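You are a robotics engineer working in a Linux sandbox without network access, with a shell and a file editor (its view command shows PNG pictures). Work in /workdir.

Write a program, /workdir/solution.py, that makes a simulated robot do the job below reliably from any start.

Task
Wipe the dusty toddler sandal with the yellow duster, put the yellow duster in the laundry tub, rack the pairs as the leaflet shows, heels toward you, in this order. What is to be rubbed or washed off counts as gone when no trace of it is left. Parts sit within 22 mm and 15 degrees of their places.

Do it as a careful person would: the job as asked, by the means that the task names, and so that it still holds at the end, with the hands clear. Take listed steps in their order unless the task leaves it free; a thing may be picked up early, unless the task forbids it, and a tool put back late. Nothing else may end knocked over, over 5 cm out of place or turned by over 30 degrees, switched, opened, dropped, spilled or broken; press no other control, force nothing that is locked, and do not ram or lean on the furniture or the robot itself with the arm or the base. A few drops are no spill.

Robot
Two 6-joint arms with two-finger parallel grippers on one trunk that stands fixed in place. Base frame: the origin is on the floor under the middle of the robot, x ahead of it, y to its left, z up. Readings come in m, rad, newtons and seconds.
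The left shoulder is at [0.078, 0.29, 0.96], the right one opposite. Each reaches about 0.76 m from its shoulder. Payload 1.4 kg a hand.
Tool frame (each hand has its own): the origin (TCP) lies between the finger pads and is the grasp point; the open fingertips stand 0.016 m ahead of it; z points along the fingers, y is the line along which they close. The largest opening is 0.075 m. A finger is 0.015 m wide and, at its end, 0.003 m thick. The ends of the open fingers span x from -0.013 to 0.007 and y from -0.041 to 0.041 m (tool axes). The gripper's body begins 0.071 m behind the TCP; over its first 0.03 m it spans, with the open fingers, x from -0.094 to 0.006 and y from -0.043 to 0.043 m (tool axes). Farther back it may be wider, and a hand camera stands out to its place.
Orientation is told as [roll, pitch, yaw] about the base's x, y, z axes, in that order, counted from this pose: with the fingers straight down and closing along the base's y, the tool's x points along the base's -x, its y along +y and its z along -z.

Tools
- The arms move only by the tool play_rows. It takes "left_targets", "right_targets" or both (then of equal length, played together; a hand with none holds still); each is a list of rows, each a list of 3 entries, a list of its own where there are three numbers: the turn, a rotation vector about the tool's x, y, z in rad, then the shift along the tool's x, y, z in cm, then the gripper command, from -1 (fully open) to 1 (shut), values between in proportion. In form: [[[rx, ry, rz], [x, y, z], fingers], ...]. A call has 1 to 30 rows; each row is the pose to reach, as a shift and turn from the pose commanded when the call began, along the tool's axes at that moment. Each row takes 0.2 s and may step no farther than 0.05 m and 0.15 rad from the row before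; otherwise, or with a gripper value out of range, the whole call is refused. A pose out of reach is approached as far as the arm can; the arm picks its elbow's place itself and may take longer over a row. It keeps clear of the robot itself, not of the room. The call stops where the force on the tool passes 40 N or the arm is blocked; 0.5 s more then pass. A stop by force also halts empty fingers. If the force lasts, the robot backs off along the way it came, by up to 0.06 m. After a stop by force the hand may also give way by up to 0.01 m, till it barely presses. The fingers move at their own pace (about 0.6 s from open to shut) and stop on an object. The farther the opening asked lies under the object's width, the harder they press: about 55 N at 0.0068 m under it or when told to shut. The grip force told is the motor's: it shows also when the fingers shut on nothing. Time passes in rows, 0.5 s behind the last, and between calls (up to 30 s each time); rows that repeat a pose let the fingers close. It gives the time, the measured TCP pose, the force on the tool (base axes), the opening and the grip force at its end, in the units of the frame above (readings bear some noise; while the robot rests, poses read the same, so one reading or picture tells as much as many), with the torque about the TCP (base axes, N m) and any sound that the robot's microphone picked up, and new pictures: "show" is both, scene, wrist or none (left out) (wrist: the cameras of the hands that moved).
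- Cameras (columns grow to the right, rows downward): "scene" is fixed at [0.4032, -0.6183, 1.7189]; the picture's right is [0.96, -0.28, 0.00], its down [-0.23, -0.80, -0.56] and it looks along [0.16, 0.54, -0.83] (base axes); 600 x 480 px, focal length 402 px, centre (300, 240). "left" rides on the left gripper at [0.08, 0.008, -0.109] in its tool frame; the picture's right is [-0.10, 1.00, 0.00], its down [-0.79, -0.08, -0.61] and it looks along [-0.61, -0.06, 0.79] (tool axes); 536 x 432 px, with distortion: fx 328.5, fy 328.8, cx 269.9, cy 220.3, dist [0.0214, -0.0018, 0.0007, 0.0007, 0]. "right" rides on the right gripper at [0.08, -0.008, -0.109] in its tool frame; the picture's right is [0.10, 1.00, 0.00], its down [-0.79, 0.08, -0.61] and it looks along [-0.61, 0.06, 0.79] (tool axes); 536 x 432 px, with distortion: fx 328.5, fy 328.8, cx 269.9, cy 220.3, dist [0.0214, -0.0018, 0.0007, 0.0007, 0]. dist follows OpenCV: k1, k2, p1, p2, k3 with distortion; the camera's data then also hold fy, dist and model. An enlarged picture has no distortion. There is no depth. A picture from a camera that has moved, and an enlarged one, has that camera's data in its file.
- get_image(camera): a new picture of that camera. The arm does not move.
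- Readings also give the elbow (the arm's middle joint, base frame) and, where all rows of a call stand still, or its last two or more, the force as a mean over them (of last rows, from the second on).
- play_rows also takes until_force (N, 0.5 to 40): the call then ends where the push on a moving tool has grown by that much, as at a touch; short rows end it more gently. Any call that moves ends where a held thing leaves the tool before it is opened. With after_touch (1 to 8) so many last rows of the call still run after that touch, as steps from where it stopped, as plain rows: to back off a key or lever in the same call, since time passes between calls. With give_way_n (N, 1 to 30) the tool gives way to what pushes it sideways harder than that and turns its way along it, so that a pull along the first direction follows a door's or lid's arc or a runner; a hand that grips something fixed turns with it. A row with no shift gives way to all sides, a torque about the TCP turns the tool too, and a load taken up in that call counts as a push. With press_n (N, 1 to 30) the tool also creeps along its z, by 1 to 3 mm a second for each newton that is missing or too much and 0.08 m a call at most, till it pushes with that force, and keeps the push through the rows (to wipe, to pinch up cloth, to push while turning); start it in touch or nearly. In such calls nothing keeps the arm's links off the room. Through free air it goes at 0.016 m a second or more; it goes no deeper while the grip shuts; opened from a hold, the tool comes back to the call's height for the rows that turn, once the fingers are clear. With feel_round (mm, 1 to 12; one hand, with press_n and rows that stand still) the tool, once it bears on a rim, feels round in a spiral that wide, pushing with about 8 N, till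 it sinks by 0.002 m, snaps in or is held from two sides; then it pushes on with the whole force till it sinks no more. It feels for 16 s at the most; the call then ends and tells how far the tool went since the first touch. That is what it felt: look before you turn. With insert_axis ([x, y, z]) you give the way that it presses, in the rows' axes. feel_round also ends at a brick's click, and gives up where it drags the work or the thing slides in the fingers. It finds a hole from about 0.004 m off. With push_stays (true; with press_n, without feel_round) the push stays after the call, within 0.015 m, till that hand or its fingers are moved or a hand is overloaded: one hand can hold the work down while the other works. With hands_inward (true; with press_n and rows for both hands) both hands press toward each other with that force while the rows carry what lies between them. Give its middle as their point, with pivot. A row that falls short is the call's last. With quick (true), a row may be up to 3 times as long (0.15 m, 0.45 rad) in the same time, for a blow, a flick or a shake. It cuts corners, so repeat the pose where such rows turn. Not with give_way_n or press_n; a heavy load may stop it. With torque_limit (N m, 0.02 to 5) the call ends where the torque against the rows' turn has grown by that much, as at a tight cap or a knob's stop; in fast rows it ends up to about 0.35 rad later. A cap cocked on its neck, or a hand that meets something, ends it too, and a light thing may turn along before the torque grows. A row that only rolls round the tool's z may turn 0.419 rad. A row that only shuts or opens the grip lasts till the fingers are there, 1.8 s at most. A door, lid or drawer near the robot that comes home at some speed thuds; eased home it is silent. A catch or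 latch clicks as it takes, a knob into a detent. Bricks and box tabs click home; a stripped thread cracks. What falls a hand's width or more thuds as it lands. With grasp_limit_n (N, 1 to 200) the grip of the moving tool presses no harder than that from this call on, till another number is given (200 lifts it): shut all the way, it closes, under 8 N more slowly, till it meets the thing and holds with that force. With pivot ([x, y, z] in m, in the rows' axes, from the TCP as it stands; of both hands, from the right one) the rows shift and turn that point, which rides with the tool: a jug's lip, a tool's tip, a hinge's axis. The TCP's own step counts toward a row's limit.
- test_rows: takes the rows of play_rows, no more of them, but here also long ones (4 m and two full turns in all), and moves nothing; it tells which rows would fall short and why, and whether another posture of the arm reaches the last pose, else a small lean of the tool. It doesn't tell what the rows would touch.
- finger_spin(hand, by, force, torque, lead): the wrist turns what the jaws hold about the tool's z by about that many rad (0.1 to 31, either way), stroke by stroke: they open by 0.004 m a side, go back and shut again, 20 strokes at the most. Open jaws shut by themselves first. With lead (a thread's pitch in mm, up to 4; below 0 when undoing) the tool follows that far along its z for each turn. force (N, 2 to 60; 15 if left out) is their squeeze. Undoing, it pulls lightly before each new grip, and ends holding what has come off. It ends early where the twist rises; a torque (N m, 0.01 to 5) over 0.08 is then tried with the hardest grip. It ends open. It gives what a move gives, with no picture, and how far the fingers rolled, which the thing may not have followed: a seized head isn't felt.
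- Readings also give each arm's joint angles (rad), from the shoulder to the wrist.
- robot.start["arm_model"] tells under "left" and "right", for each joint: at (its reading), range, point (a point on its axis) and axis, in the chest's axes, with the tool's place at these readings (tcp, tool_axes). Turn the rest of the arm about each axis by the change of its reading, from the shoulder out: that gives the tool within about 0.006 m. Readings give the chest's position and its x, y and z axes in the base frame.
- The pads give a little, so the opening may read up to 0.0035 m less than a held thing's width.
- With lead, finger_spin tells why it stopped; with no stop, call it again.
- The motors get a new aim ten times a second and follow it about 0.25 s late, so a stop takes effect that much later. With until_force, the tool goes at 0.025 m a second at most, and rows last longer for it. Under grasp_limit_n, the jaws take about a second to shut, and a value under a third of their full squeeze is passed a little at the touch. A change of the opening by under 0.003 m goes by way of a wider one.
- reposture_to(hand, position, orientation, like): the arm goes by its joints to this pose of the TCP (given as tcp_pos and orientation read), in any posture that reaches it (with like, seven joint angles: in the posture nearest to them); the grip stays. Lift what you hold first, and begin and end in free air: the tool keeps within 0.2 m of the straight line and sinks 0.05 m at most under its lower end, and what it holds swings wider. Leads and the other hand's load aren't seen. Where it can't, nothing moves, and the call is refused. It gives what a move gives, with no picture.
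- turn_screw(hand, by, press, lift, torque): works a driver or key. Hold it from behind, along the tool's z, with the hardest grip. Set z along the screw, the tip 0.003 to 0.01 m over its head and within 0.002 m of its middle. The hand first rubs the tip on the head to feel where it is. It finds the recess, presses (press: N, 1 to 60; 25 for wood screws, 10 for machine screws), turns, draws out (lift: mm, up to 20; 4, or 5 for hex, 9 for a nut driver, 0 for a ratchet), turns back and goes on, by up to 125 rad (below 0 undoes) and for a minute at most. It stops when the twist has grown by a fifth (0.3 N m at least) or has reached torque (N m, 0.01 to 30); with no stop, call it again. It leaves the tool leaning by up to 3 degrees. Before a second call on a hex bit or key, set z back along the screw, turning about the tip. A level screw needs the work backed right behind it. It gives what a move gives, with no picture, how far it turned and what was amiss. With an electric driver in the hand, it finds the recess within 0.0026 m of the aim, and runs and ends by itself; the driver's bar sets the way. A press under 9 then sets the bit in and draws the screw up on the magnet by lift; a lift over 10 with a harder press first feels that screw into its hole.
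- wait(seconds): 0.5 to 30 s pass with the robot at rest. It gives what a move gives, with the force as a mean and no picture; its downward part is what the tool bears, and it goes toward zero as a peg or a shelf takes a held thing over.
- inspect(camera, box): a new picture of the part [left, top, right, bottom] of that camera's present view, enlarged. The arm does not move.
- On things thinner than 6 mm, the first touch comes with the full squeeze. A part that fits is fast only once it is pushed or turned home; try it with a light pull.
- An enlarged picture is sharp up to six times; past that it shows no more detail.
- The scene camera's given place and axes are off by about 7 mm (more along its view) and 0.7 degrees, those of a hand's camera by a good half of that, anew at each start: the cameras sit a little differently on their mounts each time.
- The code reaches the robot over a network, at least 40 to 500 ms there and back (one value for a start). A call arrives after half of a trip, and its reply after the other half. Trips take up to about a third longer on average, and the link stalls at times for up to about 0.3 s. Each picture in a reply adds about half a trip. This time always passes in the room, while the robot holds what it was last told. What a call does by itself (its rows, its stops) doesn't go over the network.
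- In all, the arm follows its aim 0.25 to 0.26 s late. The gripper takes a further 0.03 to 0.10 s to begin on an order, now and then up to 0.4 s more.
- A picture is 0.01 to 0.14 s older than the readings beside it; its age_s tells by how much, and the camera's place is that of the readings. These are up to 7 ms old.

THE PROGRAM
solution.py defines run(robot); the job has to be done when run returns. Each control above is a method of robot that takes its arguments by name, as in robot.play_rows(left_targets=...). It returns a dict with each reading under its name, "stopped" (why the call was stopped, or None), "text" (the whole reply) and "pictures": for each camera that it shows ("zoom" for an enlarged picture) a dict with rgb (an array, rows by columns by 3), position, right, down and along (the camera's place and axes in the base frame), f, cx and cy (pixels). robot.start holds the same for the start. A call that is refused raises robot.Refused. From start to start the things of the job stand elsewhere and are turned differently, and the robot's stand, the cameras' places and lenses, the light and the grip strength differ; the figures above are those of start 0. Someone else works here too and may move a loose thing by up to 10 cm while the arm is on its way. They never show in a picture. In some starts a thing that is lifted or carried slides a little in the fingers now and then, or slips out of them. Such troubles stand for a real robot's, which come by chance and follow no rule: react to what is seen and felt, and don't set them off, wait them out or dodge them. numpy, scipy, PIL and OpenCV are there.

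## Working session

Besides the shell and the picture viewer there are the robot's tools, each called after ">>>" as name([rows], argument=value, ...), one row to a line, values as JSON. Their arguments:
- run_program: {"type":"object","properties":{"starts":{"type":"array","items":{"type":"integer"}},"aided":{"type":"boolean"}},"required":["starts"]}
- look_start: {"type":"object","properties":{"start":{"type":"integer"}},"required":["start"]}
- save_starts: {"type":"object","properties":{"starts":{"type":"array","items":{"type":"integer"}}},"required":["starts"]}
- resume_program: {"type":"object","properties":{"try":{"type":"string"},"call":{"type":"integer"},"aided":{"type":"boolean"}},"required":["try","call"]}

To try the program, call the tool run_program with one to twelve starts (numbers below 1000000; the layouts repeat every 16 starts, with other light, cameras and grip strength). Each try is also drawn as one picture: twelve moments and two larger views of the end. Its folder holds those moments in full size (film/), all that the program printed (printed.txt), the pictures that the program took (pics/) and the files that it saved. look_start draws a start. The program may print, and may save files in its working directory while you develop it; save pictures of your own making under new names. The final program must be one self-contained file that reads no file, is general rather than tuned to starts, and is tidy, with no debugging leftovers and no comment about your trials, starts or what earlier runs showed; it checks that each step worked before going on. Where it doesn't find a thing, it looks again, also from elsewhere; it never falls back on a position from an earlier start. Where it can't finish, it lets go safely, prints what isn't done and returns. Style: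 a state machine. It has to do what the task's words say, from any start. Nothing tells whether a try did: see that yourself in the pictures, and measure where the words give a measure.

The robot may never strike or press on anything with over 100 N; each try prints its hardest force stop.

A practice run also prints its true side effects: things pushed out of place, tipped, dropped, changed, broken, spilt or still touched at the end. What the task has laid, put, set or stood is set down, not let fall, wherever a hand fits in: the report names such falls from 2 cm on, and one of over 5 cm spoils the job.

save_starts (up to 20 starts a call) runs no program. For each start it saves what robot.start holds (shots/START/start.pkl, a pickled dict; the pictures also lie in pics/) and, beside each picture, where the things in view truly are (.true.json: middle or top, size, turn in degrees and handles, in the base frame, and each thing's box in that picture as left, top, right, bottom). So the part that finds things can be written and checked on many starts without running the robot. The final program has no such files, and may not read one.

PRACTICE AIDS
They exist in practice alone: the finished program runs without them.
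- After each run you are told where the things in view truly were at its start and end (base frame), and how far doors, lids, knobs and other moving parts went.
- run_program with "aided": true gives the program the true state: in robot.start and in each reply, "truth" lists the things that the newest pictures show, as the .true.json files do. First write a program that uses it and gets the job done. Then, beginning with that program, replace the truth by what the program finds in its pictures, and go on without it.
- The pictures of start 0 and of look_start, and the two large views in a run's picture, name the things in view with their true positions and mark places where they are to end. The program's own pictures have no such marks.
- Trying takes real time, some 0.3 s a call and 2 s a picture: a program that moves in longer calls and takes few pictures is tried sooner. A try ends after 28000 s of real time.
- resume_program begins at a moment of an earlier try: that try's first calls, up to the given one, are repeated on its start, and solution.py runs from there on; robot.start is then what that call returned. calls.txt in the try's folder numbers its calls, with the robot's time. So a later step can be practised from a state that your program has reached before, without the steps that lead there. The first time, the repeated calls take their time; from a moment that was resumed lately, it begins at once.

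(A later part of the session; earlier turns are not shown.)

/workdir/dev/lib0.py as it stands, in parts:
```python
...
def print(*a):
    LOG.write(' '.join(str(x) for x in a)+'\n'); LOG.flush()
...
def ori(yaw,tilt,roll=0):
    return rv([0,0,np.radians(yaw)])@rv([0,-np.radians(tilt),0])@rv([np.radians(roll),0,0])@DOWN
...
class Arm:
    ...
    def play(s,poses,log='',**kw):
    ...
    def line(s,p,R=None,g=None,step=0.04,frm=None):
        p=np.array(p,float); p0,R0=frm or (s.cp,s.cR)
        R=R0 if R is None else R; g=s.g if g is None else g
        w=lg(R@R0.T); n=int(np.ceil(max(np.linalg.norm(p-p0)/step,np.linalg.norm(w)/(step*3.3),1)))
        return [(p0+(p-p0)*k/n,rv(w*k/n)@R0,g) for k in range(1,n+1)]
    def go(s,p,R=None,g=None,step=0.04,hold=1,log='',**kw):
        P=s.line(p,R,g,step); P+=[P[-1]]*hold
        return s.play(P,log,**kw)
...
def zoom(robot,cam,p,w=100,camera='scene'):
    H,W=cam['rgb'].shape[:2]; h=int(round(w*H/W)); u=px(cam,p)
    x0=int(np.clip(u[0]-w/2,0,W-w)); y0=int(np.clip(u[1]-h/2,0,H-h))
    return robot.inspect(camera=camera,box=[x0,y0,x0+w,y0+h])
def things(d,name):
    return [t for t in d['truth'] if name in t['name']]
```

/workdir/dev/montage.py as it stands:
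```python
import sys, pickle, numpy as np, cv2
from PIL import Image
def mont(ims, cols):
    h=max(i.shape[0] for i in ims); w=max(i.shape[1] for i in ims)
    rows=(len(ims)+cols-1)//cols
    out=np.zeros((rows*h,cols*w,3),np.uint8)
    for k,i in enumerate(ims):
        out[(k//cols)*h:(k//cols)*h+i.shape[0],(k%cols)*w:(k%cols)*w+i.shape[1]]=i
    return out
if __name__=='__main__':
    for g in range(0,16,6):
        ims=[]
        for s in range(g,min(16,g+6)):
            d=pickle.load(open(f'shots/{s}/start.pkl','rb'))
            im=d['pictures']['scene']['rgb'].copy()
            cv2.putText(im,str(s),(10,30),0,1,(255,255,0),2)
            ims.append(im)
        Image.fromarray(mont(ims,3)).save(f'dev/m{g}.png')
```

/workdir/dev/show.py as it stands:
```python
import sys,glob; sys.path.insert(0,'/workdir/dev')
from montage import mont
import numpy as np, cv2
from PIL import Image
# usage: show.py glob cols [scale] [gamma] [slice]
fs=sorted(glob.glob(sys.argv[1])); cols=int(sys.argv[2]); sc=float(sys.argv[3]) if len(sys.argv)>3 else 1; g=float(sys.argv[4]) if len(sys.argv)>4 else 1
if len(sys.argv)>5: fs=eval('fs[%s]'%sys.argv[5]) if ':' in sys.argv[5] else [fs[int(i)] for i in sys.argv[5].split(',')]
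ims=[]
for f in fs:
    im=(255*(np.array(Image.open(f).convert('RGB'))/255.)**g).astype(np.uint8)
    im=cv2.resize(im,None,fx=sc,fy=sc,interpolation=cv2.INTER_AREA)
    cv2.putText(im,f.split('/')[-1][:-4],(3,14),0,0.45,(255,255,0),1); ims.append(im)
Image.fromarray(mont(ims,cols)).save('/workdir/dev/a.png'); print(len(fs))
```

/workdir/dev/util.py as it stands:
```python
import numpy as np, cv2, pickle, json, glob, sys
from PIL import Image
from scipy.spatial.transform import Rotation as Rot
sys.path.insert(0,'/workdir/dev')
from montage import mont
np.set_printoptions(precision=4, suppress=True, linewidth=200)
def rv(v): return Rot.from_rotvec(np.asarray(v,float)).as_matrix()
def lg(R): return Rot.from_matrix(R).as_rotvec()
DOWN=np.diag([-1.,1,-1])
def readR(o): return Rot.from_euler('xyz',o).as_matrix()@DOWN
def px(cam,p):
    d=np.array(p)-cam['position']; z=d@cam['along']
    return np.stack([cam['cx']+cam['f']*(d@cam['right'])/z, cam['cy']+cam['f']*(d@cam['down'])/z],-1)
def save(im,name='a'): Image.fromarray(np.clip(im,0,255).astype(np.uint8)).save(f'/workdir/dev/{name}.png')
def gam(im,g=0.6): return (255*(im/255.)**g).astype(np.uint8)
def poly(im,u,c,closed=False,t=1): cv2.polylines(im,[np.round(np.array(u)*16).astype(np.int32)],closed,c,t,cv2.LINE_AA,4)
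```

View /workdir/dev/a.png

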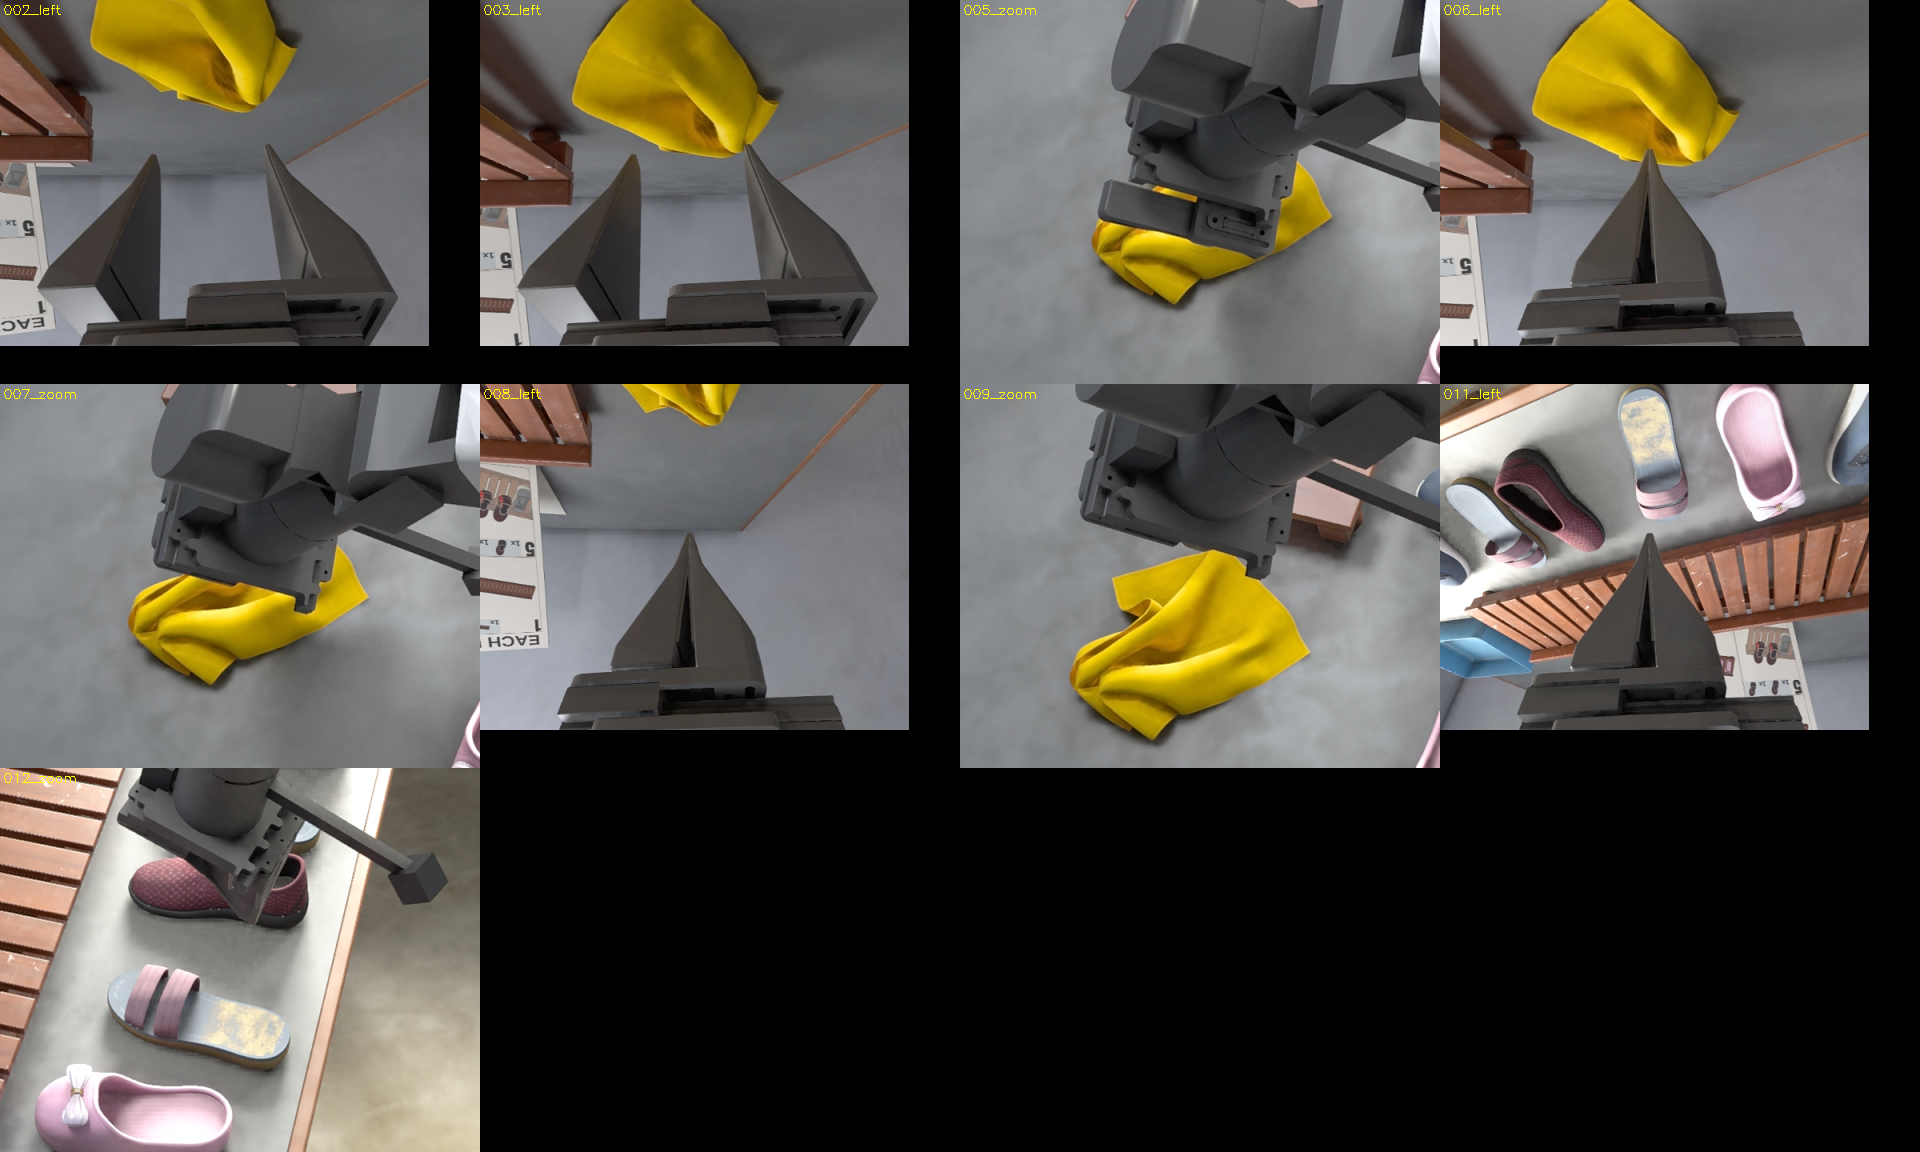

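```bash
cd /workdir
cat > dev/e3.py <<'EOF'
def run(robot):
    A={h:Arm(robot,h) for h in('left','right')}
    cam=robot.start['pictures']['scene']; a=A['left']; out=[]
    du=things(robot.start,'duster')[0]; c=np.array(du['centre']); s=things(robot.start,'dusty')[0]
    g=c+[-0.03,-0.005,0]; g[2]=0.757
    R=ori(12,45)
    a.go([0.45,0.35,0.95],ori(5,20),g=-0.6)
    d=a.go(g+[0,0,0.06],R,hold=2)
    for z in (0.77,0.76,0.755,0.75,0.745,0.74):
        d=a.go([g[0],g[1],z],step=0.01,hold=2,log='down')
    robot.get_image(camera='left')
    d=a.go(a.cp+[0,0,0.004],g=1,hold=4,log='shut',show='wrist'); print(things(d,'duster'))
    zoom(robot,cam,a.p,130)
    d=a.go(a.cp+[-0.06,0,0.17],hold=1,log='lift',show='wrist'); print(things(d,'duster'))
    zoom(robot,cam,a.p-[0,0,0.04],130)
    sc=np.array(s['centre']); ya=np.radians(s['yaw']+90); u=np.array([np.cos(ya),np.sin(ya),0])
    w=sc-0.035*u; w[2]=0.90
    d=a.go(w,ori(-15,14),hold=3,log='over',show='wrist'); print(things(d,'duster'))
    zoom(robot,cam,a.p-[0,0,0.06],130)
EOF
cat dev/lib0.py dev/e3.py > solution.py
```

```text
(no output)
```

>>> run_program(starts=[6], aided=true)

```text
start 6: the program ran to its end; ended at 24 s after 15 calls; force stops 0; side effects: tr duster is still touched; picture: runs/008_start6/film.png
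truly, at the start (base frame, m): yellow duster middle [0.732, 0.449, 0.751]; dusty toddler sandal middle [0.52, 0.111, 0.763], turned -97.0 degrees; tub top [0.786, -0.39, 0.744], turned -98.0 degrees; toddler clog middle [0.543, 0.21, 0.765], turned -78.0 degrees; toddler clog middle [0.522, 0.486, 0.765], turned -3.0 degrees; toddler sandal middle [0.538, -0.096, 0.763], turned -94.0 degrees; toddler trainer middle [0.531, -0.213, 0.775], turned -106.0 degrees; toddler trainer middle [0.536, 0.307, 0.775], turned -99.0 degrees; toddler slip-on middle [0.551, -0.392, 0.767], turned -58.0 degrees; toddler slip-on middle [0.533, -0.01, 0.767], turned -85.0 degrees
truly, at the end (base frame, m): yellow duster middle [0.494, 0.121, 0.835]; dusty toddler sandal middle [0.52, 0.111, 0.763], turned -97.0 degrees; tub top [0.786, -0.39, 0.744], turned -98.0 degrees; toddler clog middle [0.543, 0.21, 0.765], turned -78.0 degrees; toddler clog middle [0.522, 0.486, 0.765], turned -3.0 degrees; toddler sandal middle [0.538, -0.096, 0.763], turned -94.0 degrees; toddler trainer middle [0.531, -0.213, 0.775], turned -106.0 degrees; toddler trainer middle [0.536, 0.307, 0.775], turned -99.0 degrees; toddler slip-on middle [0.551, -0.392, 0.767], turned -58.0 degrees; toddler slip-on middle [0.533, -0.01, 0.767], turned -85.0 degrees; toddler shoe rack middle [0.721, 0.05, 0.771], turned -90.0 degrees
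```

```bash
cd /workdir; R=$(ls -d runs/* | tail -1); cat $R/log.txt | cut -c1-260; python3 dev/show.py "$R/pics/*.png" 4 0.8 0.7 3:
```

```text
 left t=2.1 cmd [0.45 0.35 0.95] err [-2.6 -1.6  2.4] rot [-0.3909  0.1424 -0.2092] f [-2.3  0.5 -0.5] w 0.0602 gf 0.1 stop None
 left t=5.0 cmd [0.702 0.444 0.817] err [ 2.2 -1.2  7.9] rot [-0.0361 -0.8041 -0.401 ] f [-3.8 -1.   1. ] w 0.0602 gf 0.0 stop None
down left t=7.2 cmd [0.702 0.444 0.77 ] err [ 0.8 -1.2  8. ] rot [-0.1311 -0.3559 -0.2856] f [-3.8 -1.3  0.7] w 0.0602 gf 0.0 stop None
down left t=8.8 cmd [0.702 0.444 0.76 ] err [ 1.2 -1.3  8. ] rot [-0.1311 -0.3559 -0.2856] f [-1.6 -0.8  1.1] w 0.0602 gf 0.1 stop None
down left t=10.1 cmd [0.702 0.444 0.755] err [ 1.7 -1.6  8.7] rot [-0.1196 -0.4118 -0.4003] f [-1.4 -0.7  1.1] w 0.0602 gf 0.2 stop None
down left t=11.5 cmd [0.702 0.444 0.75 ] err [ 2.8 -0.7 11.6] rot [-0.06   -0.692  -0.4008] f [-3.1 -1.6  2. ] w 0.0602 gf 0.2 stop None
down left t=12.9 cmd [0.702 0.444 0.745] err [ 5.4 -0.2 16.5] rot [ 0.0949 -1.4205 -0.4021] f [-2.2 -1.3  1.5] w 0.0602 gf 0.1 stop None
down left t=14.3 cmd [0.702 0.444 0.74 ] err [ 7.9  0.4 21.2] rot [ 0.2379 -2.0931 -0.4033] f [-1.2 -0.8  0.7] w 0.0602 gf 0.0 stop None
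shut left t=16.6 cmd [0.702 0.444 0.744] err [ 7.7 -0.2 15.9] rot [ 0.3329 -1.956  -0.1649] f [-4.  -0.9  2.9] w 0.0024 gf 11.6 stop None
[{'name': 'yellow duster', 'centre': [0.737, 0.449, 0.75], 'corners': [[0.738, 0.502, 0.741], [0.649, 0.439, 0.741], [0.727, 0.375, 0.745], [0.791, 0.405, 0.742]], 'top_z': 0.772}]
lift left t=19.3 cmd [0.642 0.444 0.914] err [ 2.6 -1.  -6.9] rot [-0.0962  0.0611  0.3522] f [2.7 0.9 0. ] w 0.0024 gf 11.9 stop None
[{'name': 'yellow duster', 'centre': [0.658, 0.449, 0.843], 'corners': [[0.697, 0.471, 0.799], [0.599, 0.455, 0.871], [0.61, 0.408, 0.87], [0.708, 0.427, 0.798]], 'top_z': 0.909}]
over left t=23.3 cmd [0.4853 0.1153 0.9   ] err [-0.3609  0.8346  3.5   ] rot [-0.0839 -0.3129 -0.0115] f [-2.9  1.7 -0.9] w 0.0024 gf 11.7 stop None
[{'name': 'yellow duster', 'centre': [0.493, 0.12, 0.835], 'corners': [[0.536, 0.162, 0.827], [0.43, 0.134, 0.779], [0.461, 0.089, 0.881], [0.566, 0.117, 0.805]], 'top_z': 0.913}]
7
```

View /workdir/dev/a.png

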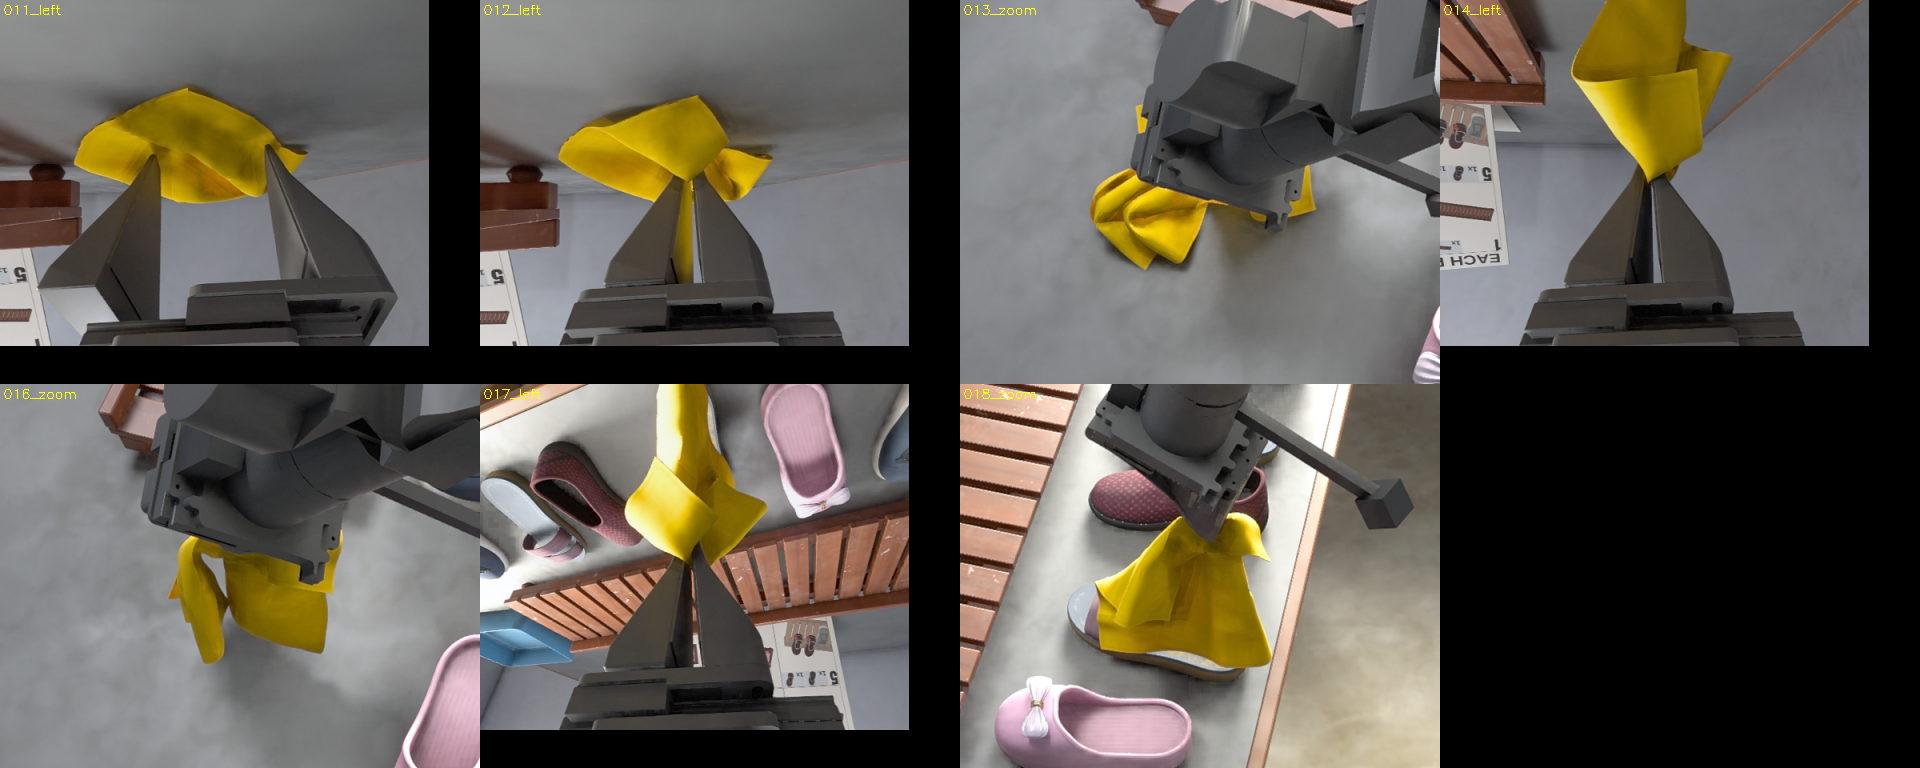

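```bash
cd /workdir
cat > dev/e4.py <<'EOF'
def run(robot):
    d0=robot.get_image(camera='scene'); cam=d0['pictures']['scene']
    d=robot.wait(seconds=0.5); robot.start=d
    a=Arm(robot,'left'); a.g=1; a.cp=np.array([0.4853,0.1153,0.9]); a.cR=ori(-15,14)
    s=things(d0,'dusty')[0]
    sc=np.array(s['centre']); ya=np.radians(s['yaw']+90); u=np.array([np.cos(ya),np.sin(ya),0]); v=np.array([-u[1],u[0],0])
    w=sc-0.035*u
    a.go([w[0],w[1],0.79],ori(-7,5),step=0.02,hold=2,log='down')
    for z in (0.775,0.765,0.755,0.745):
        d=a.go([w[0],w[1],z],step=0.01,hold=2,log='down')
    print(things(d,'dusty'))
    zoom(robot,cam,a.p,130); robot.get_image(camera='left')
    w[2]=0.75
    for k,(al,ac) in enumerate([(0.02,0),(-0.025,0),(-0.025,0.012),(0.02,0.012),(0.02,-0.012),(-0.025,-0.012)]):
        d=a.go(w+al*u+ac*v,step=0.012,hold=0,log='wipe')
        print(things(d,'dusty'))
    zoom(robot,cam,a.p,130); robot.get_image(camera='left')
    a.go(a.cp+[0,0,0.16],ori(-7,12))
    d=a.go([0.45,0.3,0.93])
    print(things(d,'dusty'))
    zoom(robot,cam,sc,80)
EOF
cat dev/lib0.py dev/e4.py > solution.py
```

```text
(no output)
```

>>> resume_program(try="runs/008_start6", call=15, aided=true)

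```text
start 6: the program ran to its end; ended at 49 s after 20 calls; force stops 0; side effects: tr duster is still touched; picture: runs/009_start6/film.png
truly, at the start (base frame, m): yellow duster middle [0.732, 0.449, 0.751]; dusty toddler sandal middle [0.52, 0.111, 0.763], turned -97.0 degrees; tub top [0.786, -0.39, 0.744], turned -98.0 degrees; toddler clog middle [0.543, 0.21, 0.765], turned -78.0 degrees; toddler clog middle [0.522, 0.486, 0.765], turned -3.0 degrees; toddler sandal middle [0.538, -0.096, 0.763], turned -94.0 degrees; toddler trainer middle [0.531, -0.213, 0.775], turned -106.0 degrees; toddler trainer middle [0.536, 0.307, 0.775], turned -99.0 degrees; toddler slip-on middle [0.551, -0.392, 0.767], turned -58.0 degrees; toddler slip-on middle [0.533, -0.01, 0.767], turned -85.0 degrees
truly, at the end (base frame, m): yellow duster middle [0.457, 0.299, 0.861]; dusty toddler sandal middle [0.521, 0.111, 0.763], turned -97.0 degrees; tub top [0.786, -0.39, 0.744], turned -98.0 degrees; toddler clog middle [0.543, 0.21, 0.765], turned -78.0 degrees; toddler clog middle [0.522, 0.486, 0.765], turned -3.0 degrees; toddler sandal middle [0.538, -0.096, 0.763], turned -94.0 degrees; toddler trainer middle [0.531, -0.213, 0.775], turned -106.0 degrees; toddler trainer middle [0.536, 0.307, 0.775], turned -99.0 degrees; toddler slip-on middle [0.551, -0.392, 0.767], turned -58.0 degrees; toddler slip-on middle [0.533, -0.01, 0.767], turned -85.0 degrees; toddler shoe rack middle [0.721, 0.05, 0.771], turned -90.0 degrees
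```

```bash
cd /workdir; R=$(ls -d runs/* | tail -1); cat $R/log.txt | cut -c1-200; ls $R/pics/*.png; python3 dev/show.py "$R/pics/*.png" 3 1 0.8 -5:
```

```text
down left t=27.6 cmd [0.4853 0.1153 0.79  ] err [0.2391 0.5346 4.3   ] rot [ 0.129  -0.3472 -0.2611] f [-2.6  1.1  0.3] w 0.0022 gf 11.5 stop None
down left t=29.2 cmd [0.4853 0.1153 0.775 ] err [ 3.5391 -0.6654  9.1   ] rot [ 0.0154 -0.795  -0.2658] f [0.8 0.3 0.8] w 0.0022 gf 12.8 stop None
down left t=30.8 cmd [0.4853 0.1153 0.765 ] err [ 3.4391 -1.1654 15.9   ] rot [ 0.0158 -0.7949 -0.2085] f [-0.3 -0.2  3.6] w 0.0022 gf 12.4 stop None
down left t=32.4 cmd [0.4853 0.1153 0.755 ] err [ 3.3391 -1.6654 24.    ] rot [-0.1116 -0.8945 -0.2193] f [-0.3 -0.2  6.5] w 0.0022 gf 12.6 stop None
down left t=34.1 cmd [0.4853 0.1153 0.745 ] err [ 3.9391 -1.8654 32.9   ] rot [-0.2319 -0.9373 -0.2302] f [-2.1  1.5 10.4] w 0.0022 gf 12.7 stop None
[{'name': 'dusty toddler sandal', 'centre': [0.52, 0.111, 0.763], 'size': [0.056, 0.144, 0.046], 'yaw': -97.0, 'tilt': 0, 'foot_top_z': [0.74, 0.786]}]
wipe left t=36.2 cmd [0.5051 0.1128 0.75  ] err [-12.9118   0.672   28.3   ] rot [ 0.5834  2.3677 -0.2003] f [-7.4  1.9  9.9] w 0.0022 gf 12.6 stop None
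[{'name': 'dusty toddler sandal', 'centre': [0.52, 0.111, 0.763], 'size': [0.056, 0.144, 0.046], 'yaw': -97.0, 'tilt': 0, 'foot_top_z': [0.74, 0.786]}]
wipe left t=37.8 cmd [0.4604 0.1183 0.75  ] err [27.1528 -7.2122 27.8   ] rot [-2.5206 -5.3394  0.2112] f [ 4.2 -0.5  9.2] w 0.0022 gf 12.3 stop None
[{'name': 'dusty toddler sandal', 'centre': [0.52, 0.111, 0.763], 'size': [0.056, 0.144, 0.046], 'yaw': -97.0, 'tilt': 0, 'foot_top_z': [0.74, 0.786]}]
wipe left t=38.9 cmd [0.4619 0.1302 0.75  ] err [ 26.0903 -15.3227  27.5   ] rot [-2.9138 -5.6931 -0.0151] f [ 3.5 -2.9  9.1] w 0.0022 gf 12.3 stop None
[{'name': 'dusty toddler sandal', 'centre': [0.52, 0.111, 0.763], 'size': [0.056, 0.144, 0.046], 'yaw': -97.0, 'tilt': 0, 'foot_top_z': [0.74, 0.786]}]
wipe left t=40.5 cmd [0.5066 0.1247 0.75  ] err [-13.1742  -9.0386  28.5   ] rot [-1.0866  2.347  -0.4847] f [-8.6  1.3  9. ] w 0.0022 gf 12.4 stop None
[{'name': 'dusty toddler sandal', 'centre': [0.52, 0.111, 0.763], 'size': [0.056, 0.144, 0.046], 'yaw': -97.0, 'tilt': 0, 'foot_top_z': [0.74, 0.786]}]
wipe left t=42.0 cmd [0.5036 0.1009 0.75  ] err [-12.1494   9.0825  28.9   ] rot [1.0569 3.0035 0.1658] f [-2.4  1.5  7.4] w 0.0022 gf 12.2 stop None
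[{'name': 'dusty toddler sandal', 'centre': [0.521, 0.111, 0.763], 'size': [0.056, 0.144, 0.046], 'yaw': -97.0, 'tilt': 0, 'foot_top_z': [0.74, 0.786]}]
wipe left t=43.6 cmd [0.459  0.1064 0.75  ] err [27.3152  1.2984 27.6   ] rot [-0.8894 -5.1299  0.5446] f [4.6 0.4 9.9] w 0.0022 gf 11.9 stop None
[{'name': 'dusty toddler sandal', 'centre': [0.521, 0.111, 0.763], 'size': [0.056, 0.144, 0.046], 'yaw': -97.0, 'tilt': 0, 'foot_top_z': [0.74, 0.786]}]
 left t=46.5 cmd [0.459  0.1064 0.91  ] err [-0.8848  1.5984 -9.1   ] rot [ 0.0341  1.176  -0.2992] f [ 0.6  0.5 -1.3] w 0.0022 gf 12.4 stop None
 left t=48.6 cmd [0.45 0.3  0.93] err [ 2.3  1.9 -4.5] rot [0.2175 0.4034 0.4461] f [ 0.5  0.3 -0.1] w 0.0022 gf 12.0 stop None
[{'name': 'dusty toddler sandal', 'centre': [0.521, 0.111, 0.763], 'size': [0.056, 0.144, 0.046], 'yaw': -97.0, 'tilt': 0, 'foot_top_z': [0.74, 0.786]}]
runs/009_start6/pics/019_zoom.png
runs/009_start6/pics/020_scene.png
runs/009_start6/pics/028_zoom.png
runs/009_start6/pics/030_left.png
runs/009_start6/pics/038_zoom.png
runs/009_start6/pics/039_left.png
runs/009_start6/pics/043_zoom.png
5
```

View /workdir/dev/a.png

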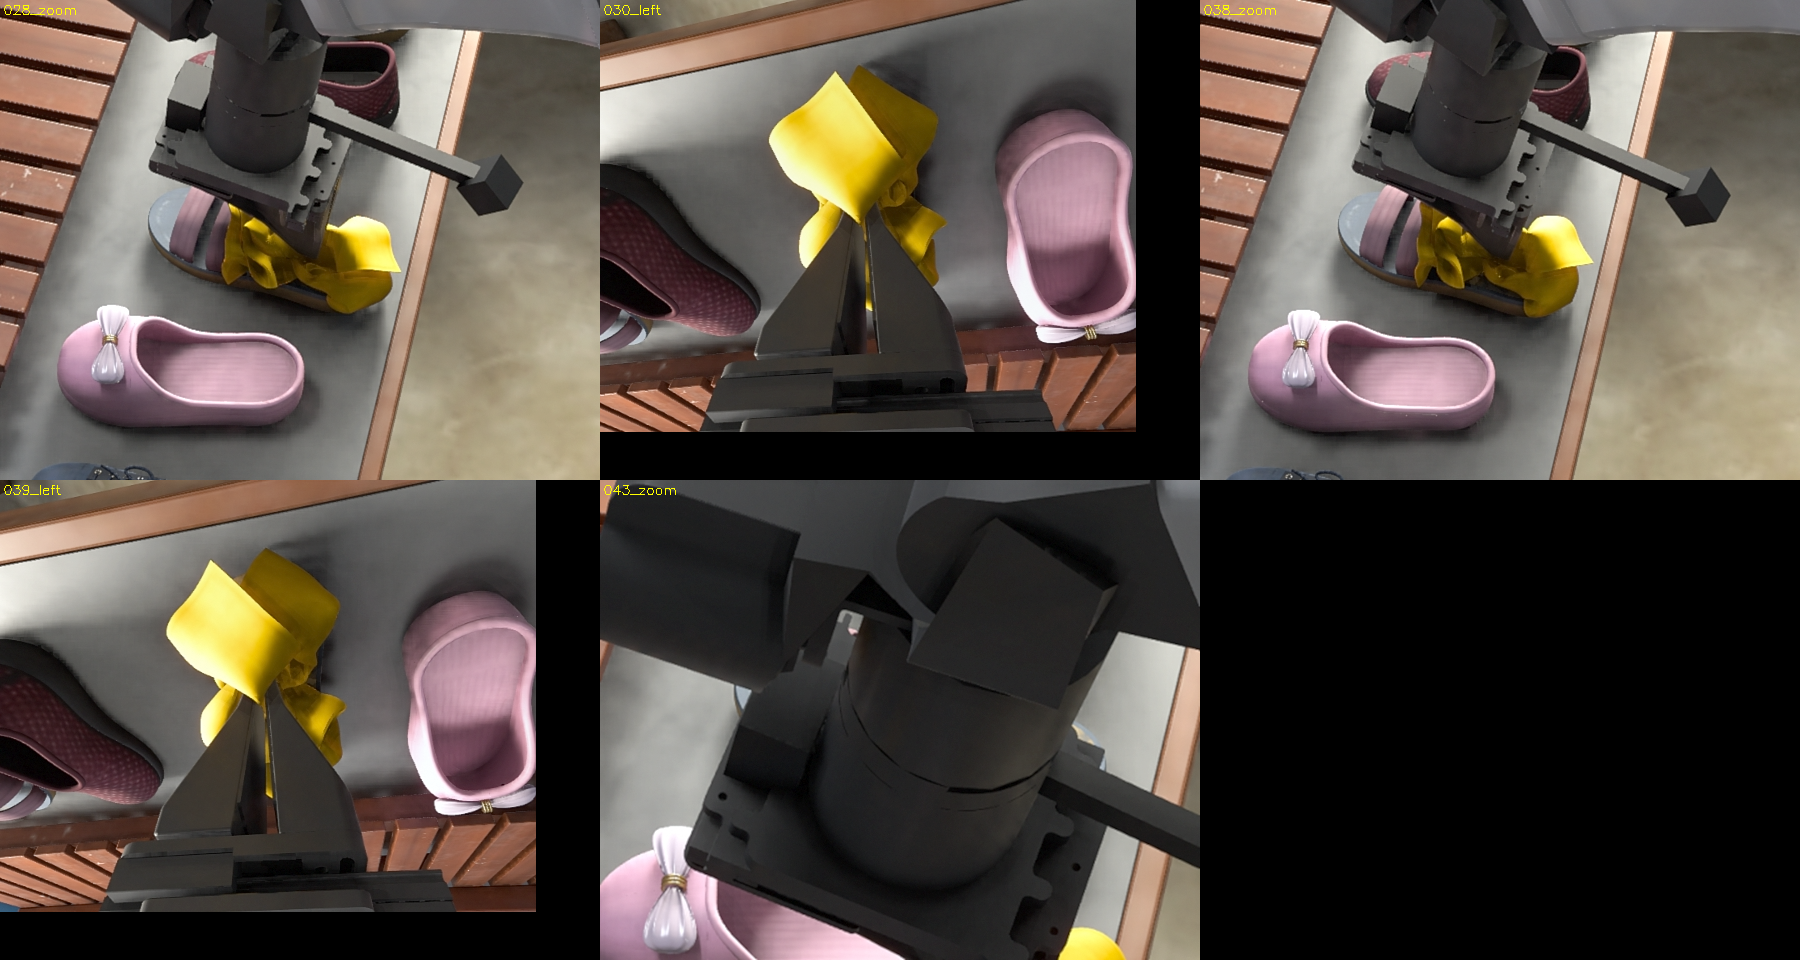

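```bash
cd /workdir
cat > dev/e4.py <<'EOF'
def run(robot):
    d0=robot.get_image(camera='scene'); cam=d0['pictures']['scene']
    d=robot.wait(seconds=0.5); robot.start=d
    a=Arm(robot,'left'); a.g=1; a.cp=np.array([0.45,0.3,0.93]); a.cR=ori(-7,12)
    s=things(d0,'dusty')[0]
    sc=np.array(s['centre']); ya=np.radians(s['yaw']+90); u=np.array([np.cos(ya),np.sin(ya),0]); v=np.array([-u[1],u[0],0])
    w=sc-0.035*u
    def look():
        a.go([0.33,0.42,0.93],ori(10,5),step=0.045,hold=0)
        zoom(robot,cam,sc,80)
    look()
    a.go([w[0],w[1],0.91],ori(-7,10),step=0.045,hold=1)
    a.go([w[0],w[1],0.79],ori(-7,5),step=0.03,hold=0,log='down')
    w[2]=0.770
    a.go(w,step=0.01,hold=1,log='down')
    for k,(al,ac) in enumerate([(0.035,0),(-0.04,0),(-0.04,0.016),(0.035,0.016),(0.035,-0.016),(-0.04,-0.016)]):
        d=a.go(w+al*u+ac*v,step=0.015,hold=0,log='wipe')
        print('   tip',1000*(a.p-sc)@u,1000*(a.p-sc)@v,things(d,'dusty')[0]['centre'])
    a.go(a.cp+[0,0,0.14],ori(-7,12))
    look()
EOF
cat dev/lib0.py dev/e4.py > solution.py
```

```text
(no output)
```

>>> resume_program(try="runs/009_start6", call=35, aided=true)

```text
start 6: the program ran to its end; ended at 72 s after 16 calls; force stops 0; side effects: tr duster is still touched; picture: runs/010_start6/film.png
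truly, at the start (base frame, m): yellow duster middle [0.732, 0.449, 0.751]; dusty toddler sandal middle [0.52, 0.111, 0.763], turned -97.0 degrees; tub top [0.786, -0.39, 0.744], turned -98.0 degrees; toddler clog middle [0.543, 0.21, 0.765], turned -78.0 degrees; toddler clog middle [0.522, 0.486, 0.765], turned -3.0 degrees; toddler sandal middle [0.538, -0.096, 0.763], turned -94.0 degrees; toddler trainer middle [0.531, -0.213, 0.775], turned -106.0 degrees; toddler trainer middle [0.536, 0.307, 0.775], turned -99.0 degrees; toddler slip-on middle [0.551, -0.392, 0.767], turned -58.0 degrees; toddler slip-on middle [0.533, -0.01, 0.767], turned -85.0 degrees
truly, at the end (base frame, m): yellow duster middle [0.335, 0.42, 0.865]; dusty toddler sandal middle [0.57, 0.096, 0.763], turned -101.0 degrees; tub top [0.786, -0.39, 0.744], turned -98.0 degrees; toddler clog middle [0.543, 0.21, 0.765], turned -78.0 degrees; toddler clog middle [0.522, 0.486, 0.765], turned -3.0 degrees; toddler sandal middle [0.538, -0.096, 0.763], turned -94.0 degrees; toddler trainer middle [0.531, -0.213, 0.775], turned -106.0 degrees; toddler trainer middle [0.536, 0.307, 0.775], turned -99.0 degrees; toddler slip-on middle [0.551, -0.392, 0.767], turned -58.0 degrees; toddler slip-on middle [0.533, -0.01, 0.767], turned -85.0 degrees
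```

```bash
cd /workdir; R=$(ls -d runs/* | tail -1); cat $R/log.txt | cut -c1-200; python3 dev/show.py "$R/pics/*.png" 3 1 0.8 -2:
```

```text
 left t=51.7 cmd [0.33 0.42 0.93] err [ 2.1  1.3 -1.3] rot [ 0.0173 -0.0978  0.0841] f [2.3 1.2 0.3] w 0.0022 gf 12.2 stop None
 left t=54.7 cmd [0.4863 0.1153 0.91  ] err [-1.0609 -0.2654  3.8   ] rot [-0.3041 -0.1628 -0.0403] f [-4.4  3.  -1. ] w 0.0022 gf 12.8 stop None
down left t=56.4 cmd [0.4863 0.1153 0.79  ] err [-0.3609 -0.8654  5.3   ] rot [ 0.0875 -0.2261  0.1347] f [-1.6  0.   0.1] w 0.0022 gf 12.7 stop None
down left t=58.0 cmd [0.4863 0.1153 0.77  ] err [ 2.4391 -2.0654  9.7   ] rot [-0.2226 -0.881   0.0563] f [-2.6  1.2  2.3] w 0.0022 gf 12.1 stop None
wipe left t=59.4 cmd [0.521 0.111 0.77 ] err [-4.  -1.6 11.6] rot [-0.1128  0.4909  0.1102] f [-8.   2.6  1.9] w 0.0022 gf 12.8 stop None
   tip -3.7751936571170552 -2.07555121624671 [0.542, 0.107, 0.763]
wipe left t=61.2 cmd [0.4466 0.1201 0.77  ] err [13.941  -3.1402  6.1   ] rot [-1.213  -2.4348  0.0815] f [ 2.8 -1.9  2.2] w 0.0022 gf 12.5 stop None
   tip -60.780258234730866 -1.4178183661634847 [0.537, 0.108, 0.772]
wipe left t=62.4 cmd [0.4485 0.136  0.77  ] err [-0.9089 -0.3209 -3.4   ] rot [0.1206 0.5202 0.1865] f [-0.5  0.9  0.9] w 0.0022 gf 12.7 stop None
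   tip -75.8630603125802 15.57068013960281 [0.541, 0.107, 0.763]
wipe left t=64.2 cmd [0.5229 0.1269 0.77  ] err [-5.6499  3.0193  8.6   ] rot [0.5303 1.0475 0.1556] f [-6.3  2.2  0.7] w 0.0022 gf 12.4 stop None
   tip -5.975751351430214 18.308205695421922 [0.57, 0.096, 0.763]
wipe left t=65.7 cmd [0.5191 0.0951 0.77  ] err [2.8499 4.0807 9.8   ] rot [ 0.151  -0.6384 -0.0835] f [ 1.7 -0.1  2.5] w 0.0019 gf 12.2 stop None
   tip 2.3313497886579424 -11.60236218030297 [0.57, 0.096, 0.763]
wipe left t=67.5 cmd [0.4446 0.1043 0.77  ] err [ 1.2909  3.1405 -3.5   ] rot [0.3904 0.3719 0.1532] f [ 3.1 -2.4 -0.3] w 0.0019 gf 12.3 stop None
   tip -74.10148635200474 -12.72555383563534 [0.57, 0.096, 0.763]
 left t=69.3 cmd [0.4446 0.1043 0.91  ] err [-0.5091  1.4405 -6.1   ] rot [-0.0239  0.7211 -0.1278] f [ 1.1  0.5 -1.4] w 0.0019 gf 12.2 stop None
 left t=71.7 cmd [0.33 0.42 0.93] err [-0.4 -0.8 -1.1] rot [ 0.249   0.2334 -0.1779] f [-2.  -1.1 -1.4] w 0.0019 gf 12.4 stop None
2
```

View /workdir/dev/a.png

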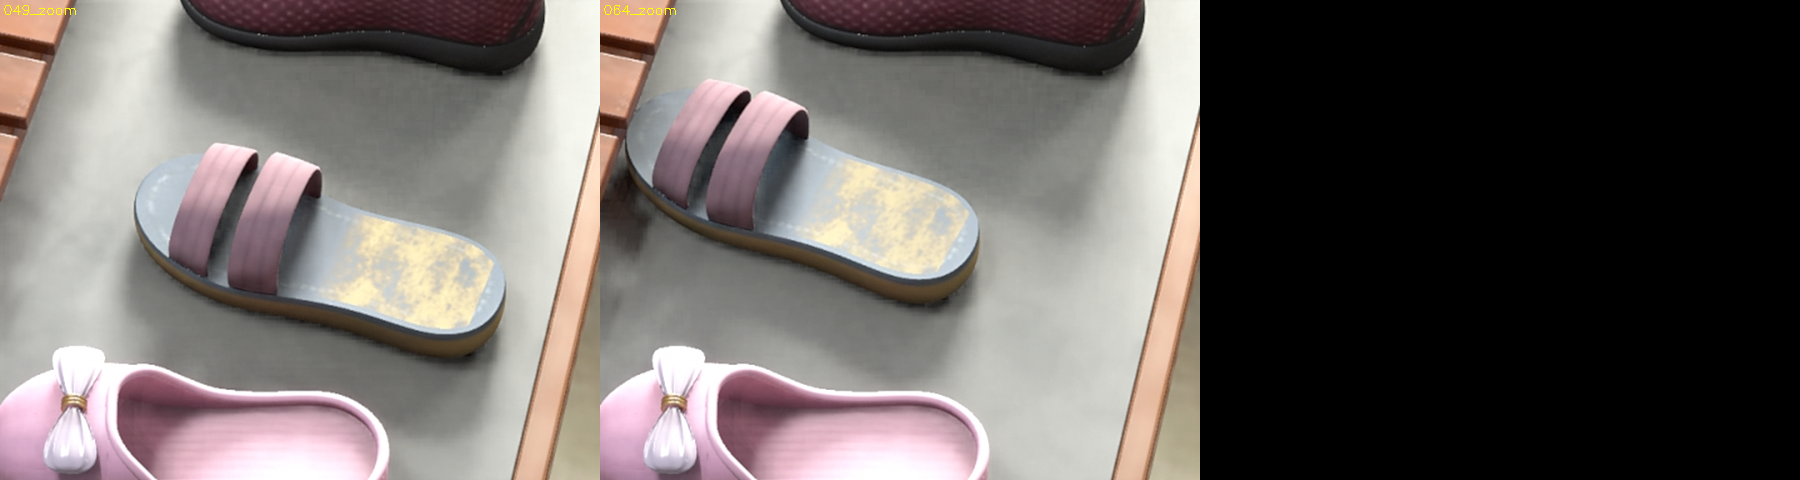

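```bash
cd /workdir; cat >> dev/util.py <<'EOF'
def loadpic(f):
    c={k:(np.array(v) if isinstance(v,list) else v) for k,v in json.load(open(f[:-4]+'.json')).items()}
    c['rgb']=np.array(Image.open(f).convert('RGB')); return c
def topview(cam,c,yaw,z,L=0.09,W=0.045,res=0.00025):
    ya=np.radians(yaw+90); u=np.array([np.cos(ya),np.sin(ya),0]); v=np.array([-u[1],u[0],0])
    A,B=np.meshgrid(np.arange(L,-L,-res),np.arange(W,-W,-res),indexing='ij')
    P=np.array([c[0],c[1],z])+A[...,None]*u+B[...,None]*v
    m=px(cam,P).astype(np.float32)
    return cv2.remap(cam['rgb'],m[...,0],m[...,1],cv2.INTER_CUBIC)
EOF
python3 - <<'EOF'
import sys; sys.path.insert(0,'dev')
from util import *
a=topview(loadpic('runs/010_start6/pics/049_zoom.png'),(0.521,0.111),-97,0.756)
b=topview(loadpic('runs/010_start6/pics/064_zoom.png'),(0.57,0.096),-101,0.756)
c=topview(loadpic('runs/003_start8/pics/007_zoom.png'),(0.535,0.102),-82,0.756)
save(mont([c,a,b],3))
EOF
```

```text
(no output)
```

View /workdir/dev/a.png

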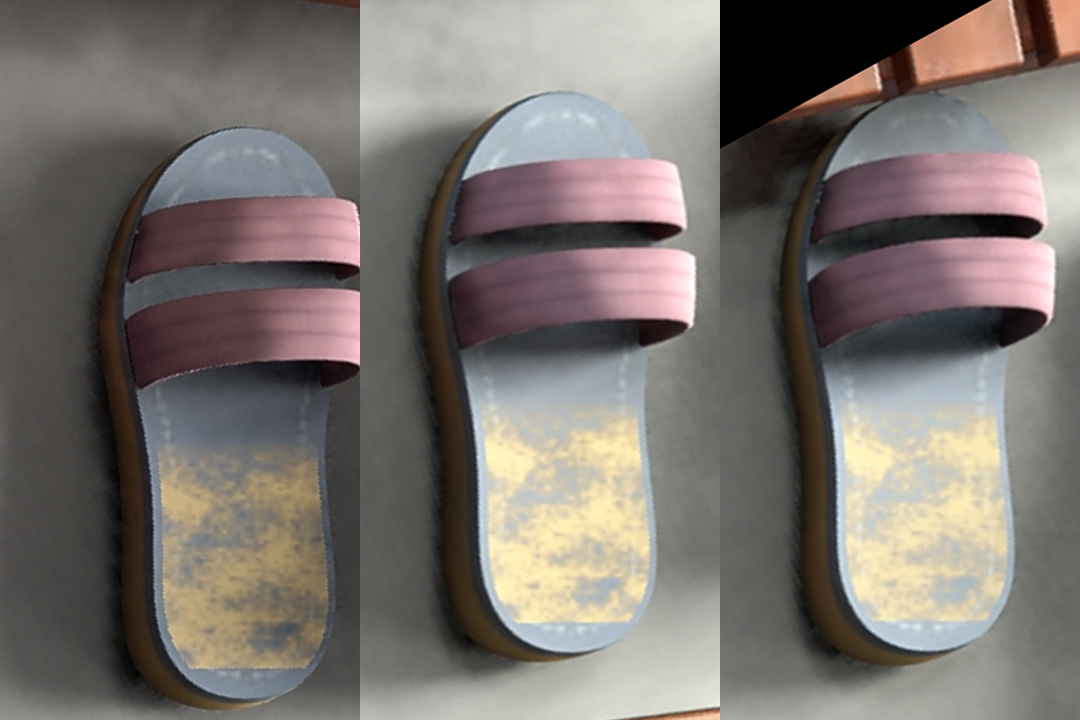

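```bash
cd /workdir
cat > dev/e4.py <<'EOF'
def run(robot):
    d0=robot.get_image(camera='scene'); cam=d0['pictures']['scene']
    d=robot.wait(seconds=0.5); robot.start=d
    a=Arm(robot,'left'); a.g=1; a.cp=np.array([0.4853,0.1153,0.9]); a.cR=ori(-15,14)
    def frame(d):
        s=things(d,'dusty')[0]
        sc=np.array(s['centre']); ya=np.radians(s['yaw']+90); u=np.array([np.cos(ya),np.sin(ya),0]); v=np.array([-u[1],u[0],0])
        sc[2]=0
        return sc,u,v,s
    sc,u,v,s=frame(d0)
    Z=np.array([0,0,1.])
    def look():
        a.go([0.33,0.42,0.93],ori(10,5),step=0.045,hold=0)
        zoom(robot,cam,sc+0.76*Z,80)
    R=ori(-7,5)
    P=a.line(sc-0.15*u+0.9*Z,R); P+=a.line(sc-0.15*u+0.80*Z,frm=P[-1][:2]); P+=a.line(sc-0.035*u+0.80*Z,frm=P[-1][:2],step=0.025)
    a.play(P)
    d=a.go(sc-0.035*u+0.768*Z,step=0.01,hold=1,log='down',show='wrist')
    for k in range(12):
        sc,u,v,s=frame(d)
        d=a.go(sc+(-0.035+(0.03 if k%2 else -0.03))*u+0.768*Z,step=0.02,hold=0,log='wipe')
        sc,u,v,s=frame(d)
        print('   tip',round(1000*(a.p-sc)@u),round(1000*(a.p-sc)@v),s['centre'],s['yaw'],s['tilt'])
    zoom(robot,cam,a.p,110)
    a.go(a.cp+[0,0,0.14],ori(-7,12))
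    look()
EOF
cat dev/lib0.py dev/e4.py > solution.py
```

```text
(no output)
```

>>> resume_program(try="runs/008_start6", call=15, aided=true)

```text
start 6: the program ran to its end; ended at 52 s after 20 calls; force stops 0; side effects: tr duster is still touched; picture: runs/011_start6/film.png
truly, at the start (base frame, m): yellow duster middle [0.732, 0.449, 0.751]; dusty toddler sandal middle [0.52, 0.111, 0.763], turned -97.0 degrees; tub top [0.786, -0.39, 0.744], turned -98.0 degrees; toddler clog middle [0.543, 0.21, 0.765], turned -78.0 degrees; toddler clog middle [0.522, 0.486, 0.765], turned -3.0 degrees; toddler sandal middle [0.538, -0.096, 0.763], turned -94.0 degrees; toddler trainer middle [0.531, -0.213, 0.775], turned -106.0 degrees; toddler trainer middle [0.536, 0.307, 0.775], turned -99.0 degrees; toddler slip-on middle [0.551, -0.392, 0.767], turned -58.0 degrees; toddler slip-on middle [0.533, -0.01, 0.767], turned -85.0 degrees
truly, at the end (base frame, m): yellow duster middle [0.331, 0.427, 0.862]; dusty toddler sandal middle [0.582, 0.114, 0.765], turned -104.0 degrees; tub top [0.786, -0.39, 0.744], turned -98.0 degrees; toddler clog middle [0.543, 0.21, 0.765], turned -78.0 degrees; toddler clog middle [0.522, 0.486, 0.765], turned -3.0 degrees; toddler sandal middle [0.538, -0.096, 0.763], turned -94.0 degrees; toddler trainer middle [0.531, -0.213, 0.775], turned -106.0 degrees; toddler trainer middle [0.536, 0.307, 0.775], turned -99.0 degrees; toddler slip-on middle [0.551, -0.392, 0.767], turned -58.0 degrees; toddler slip-on middle [0.533, -0.01, 0.767], turned -85.0 degrees
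```

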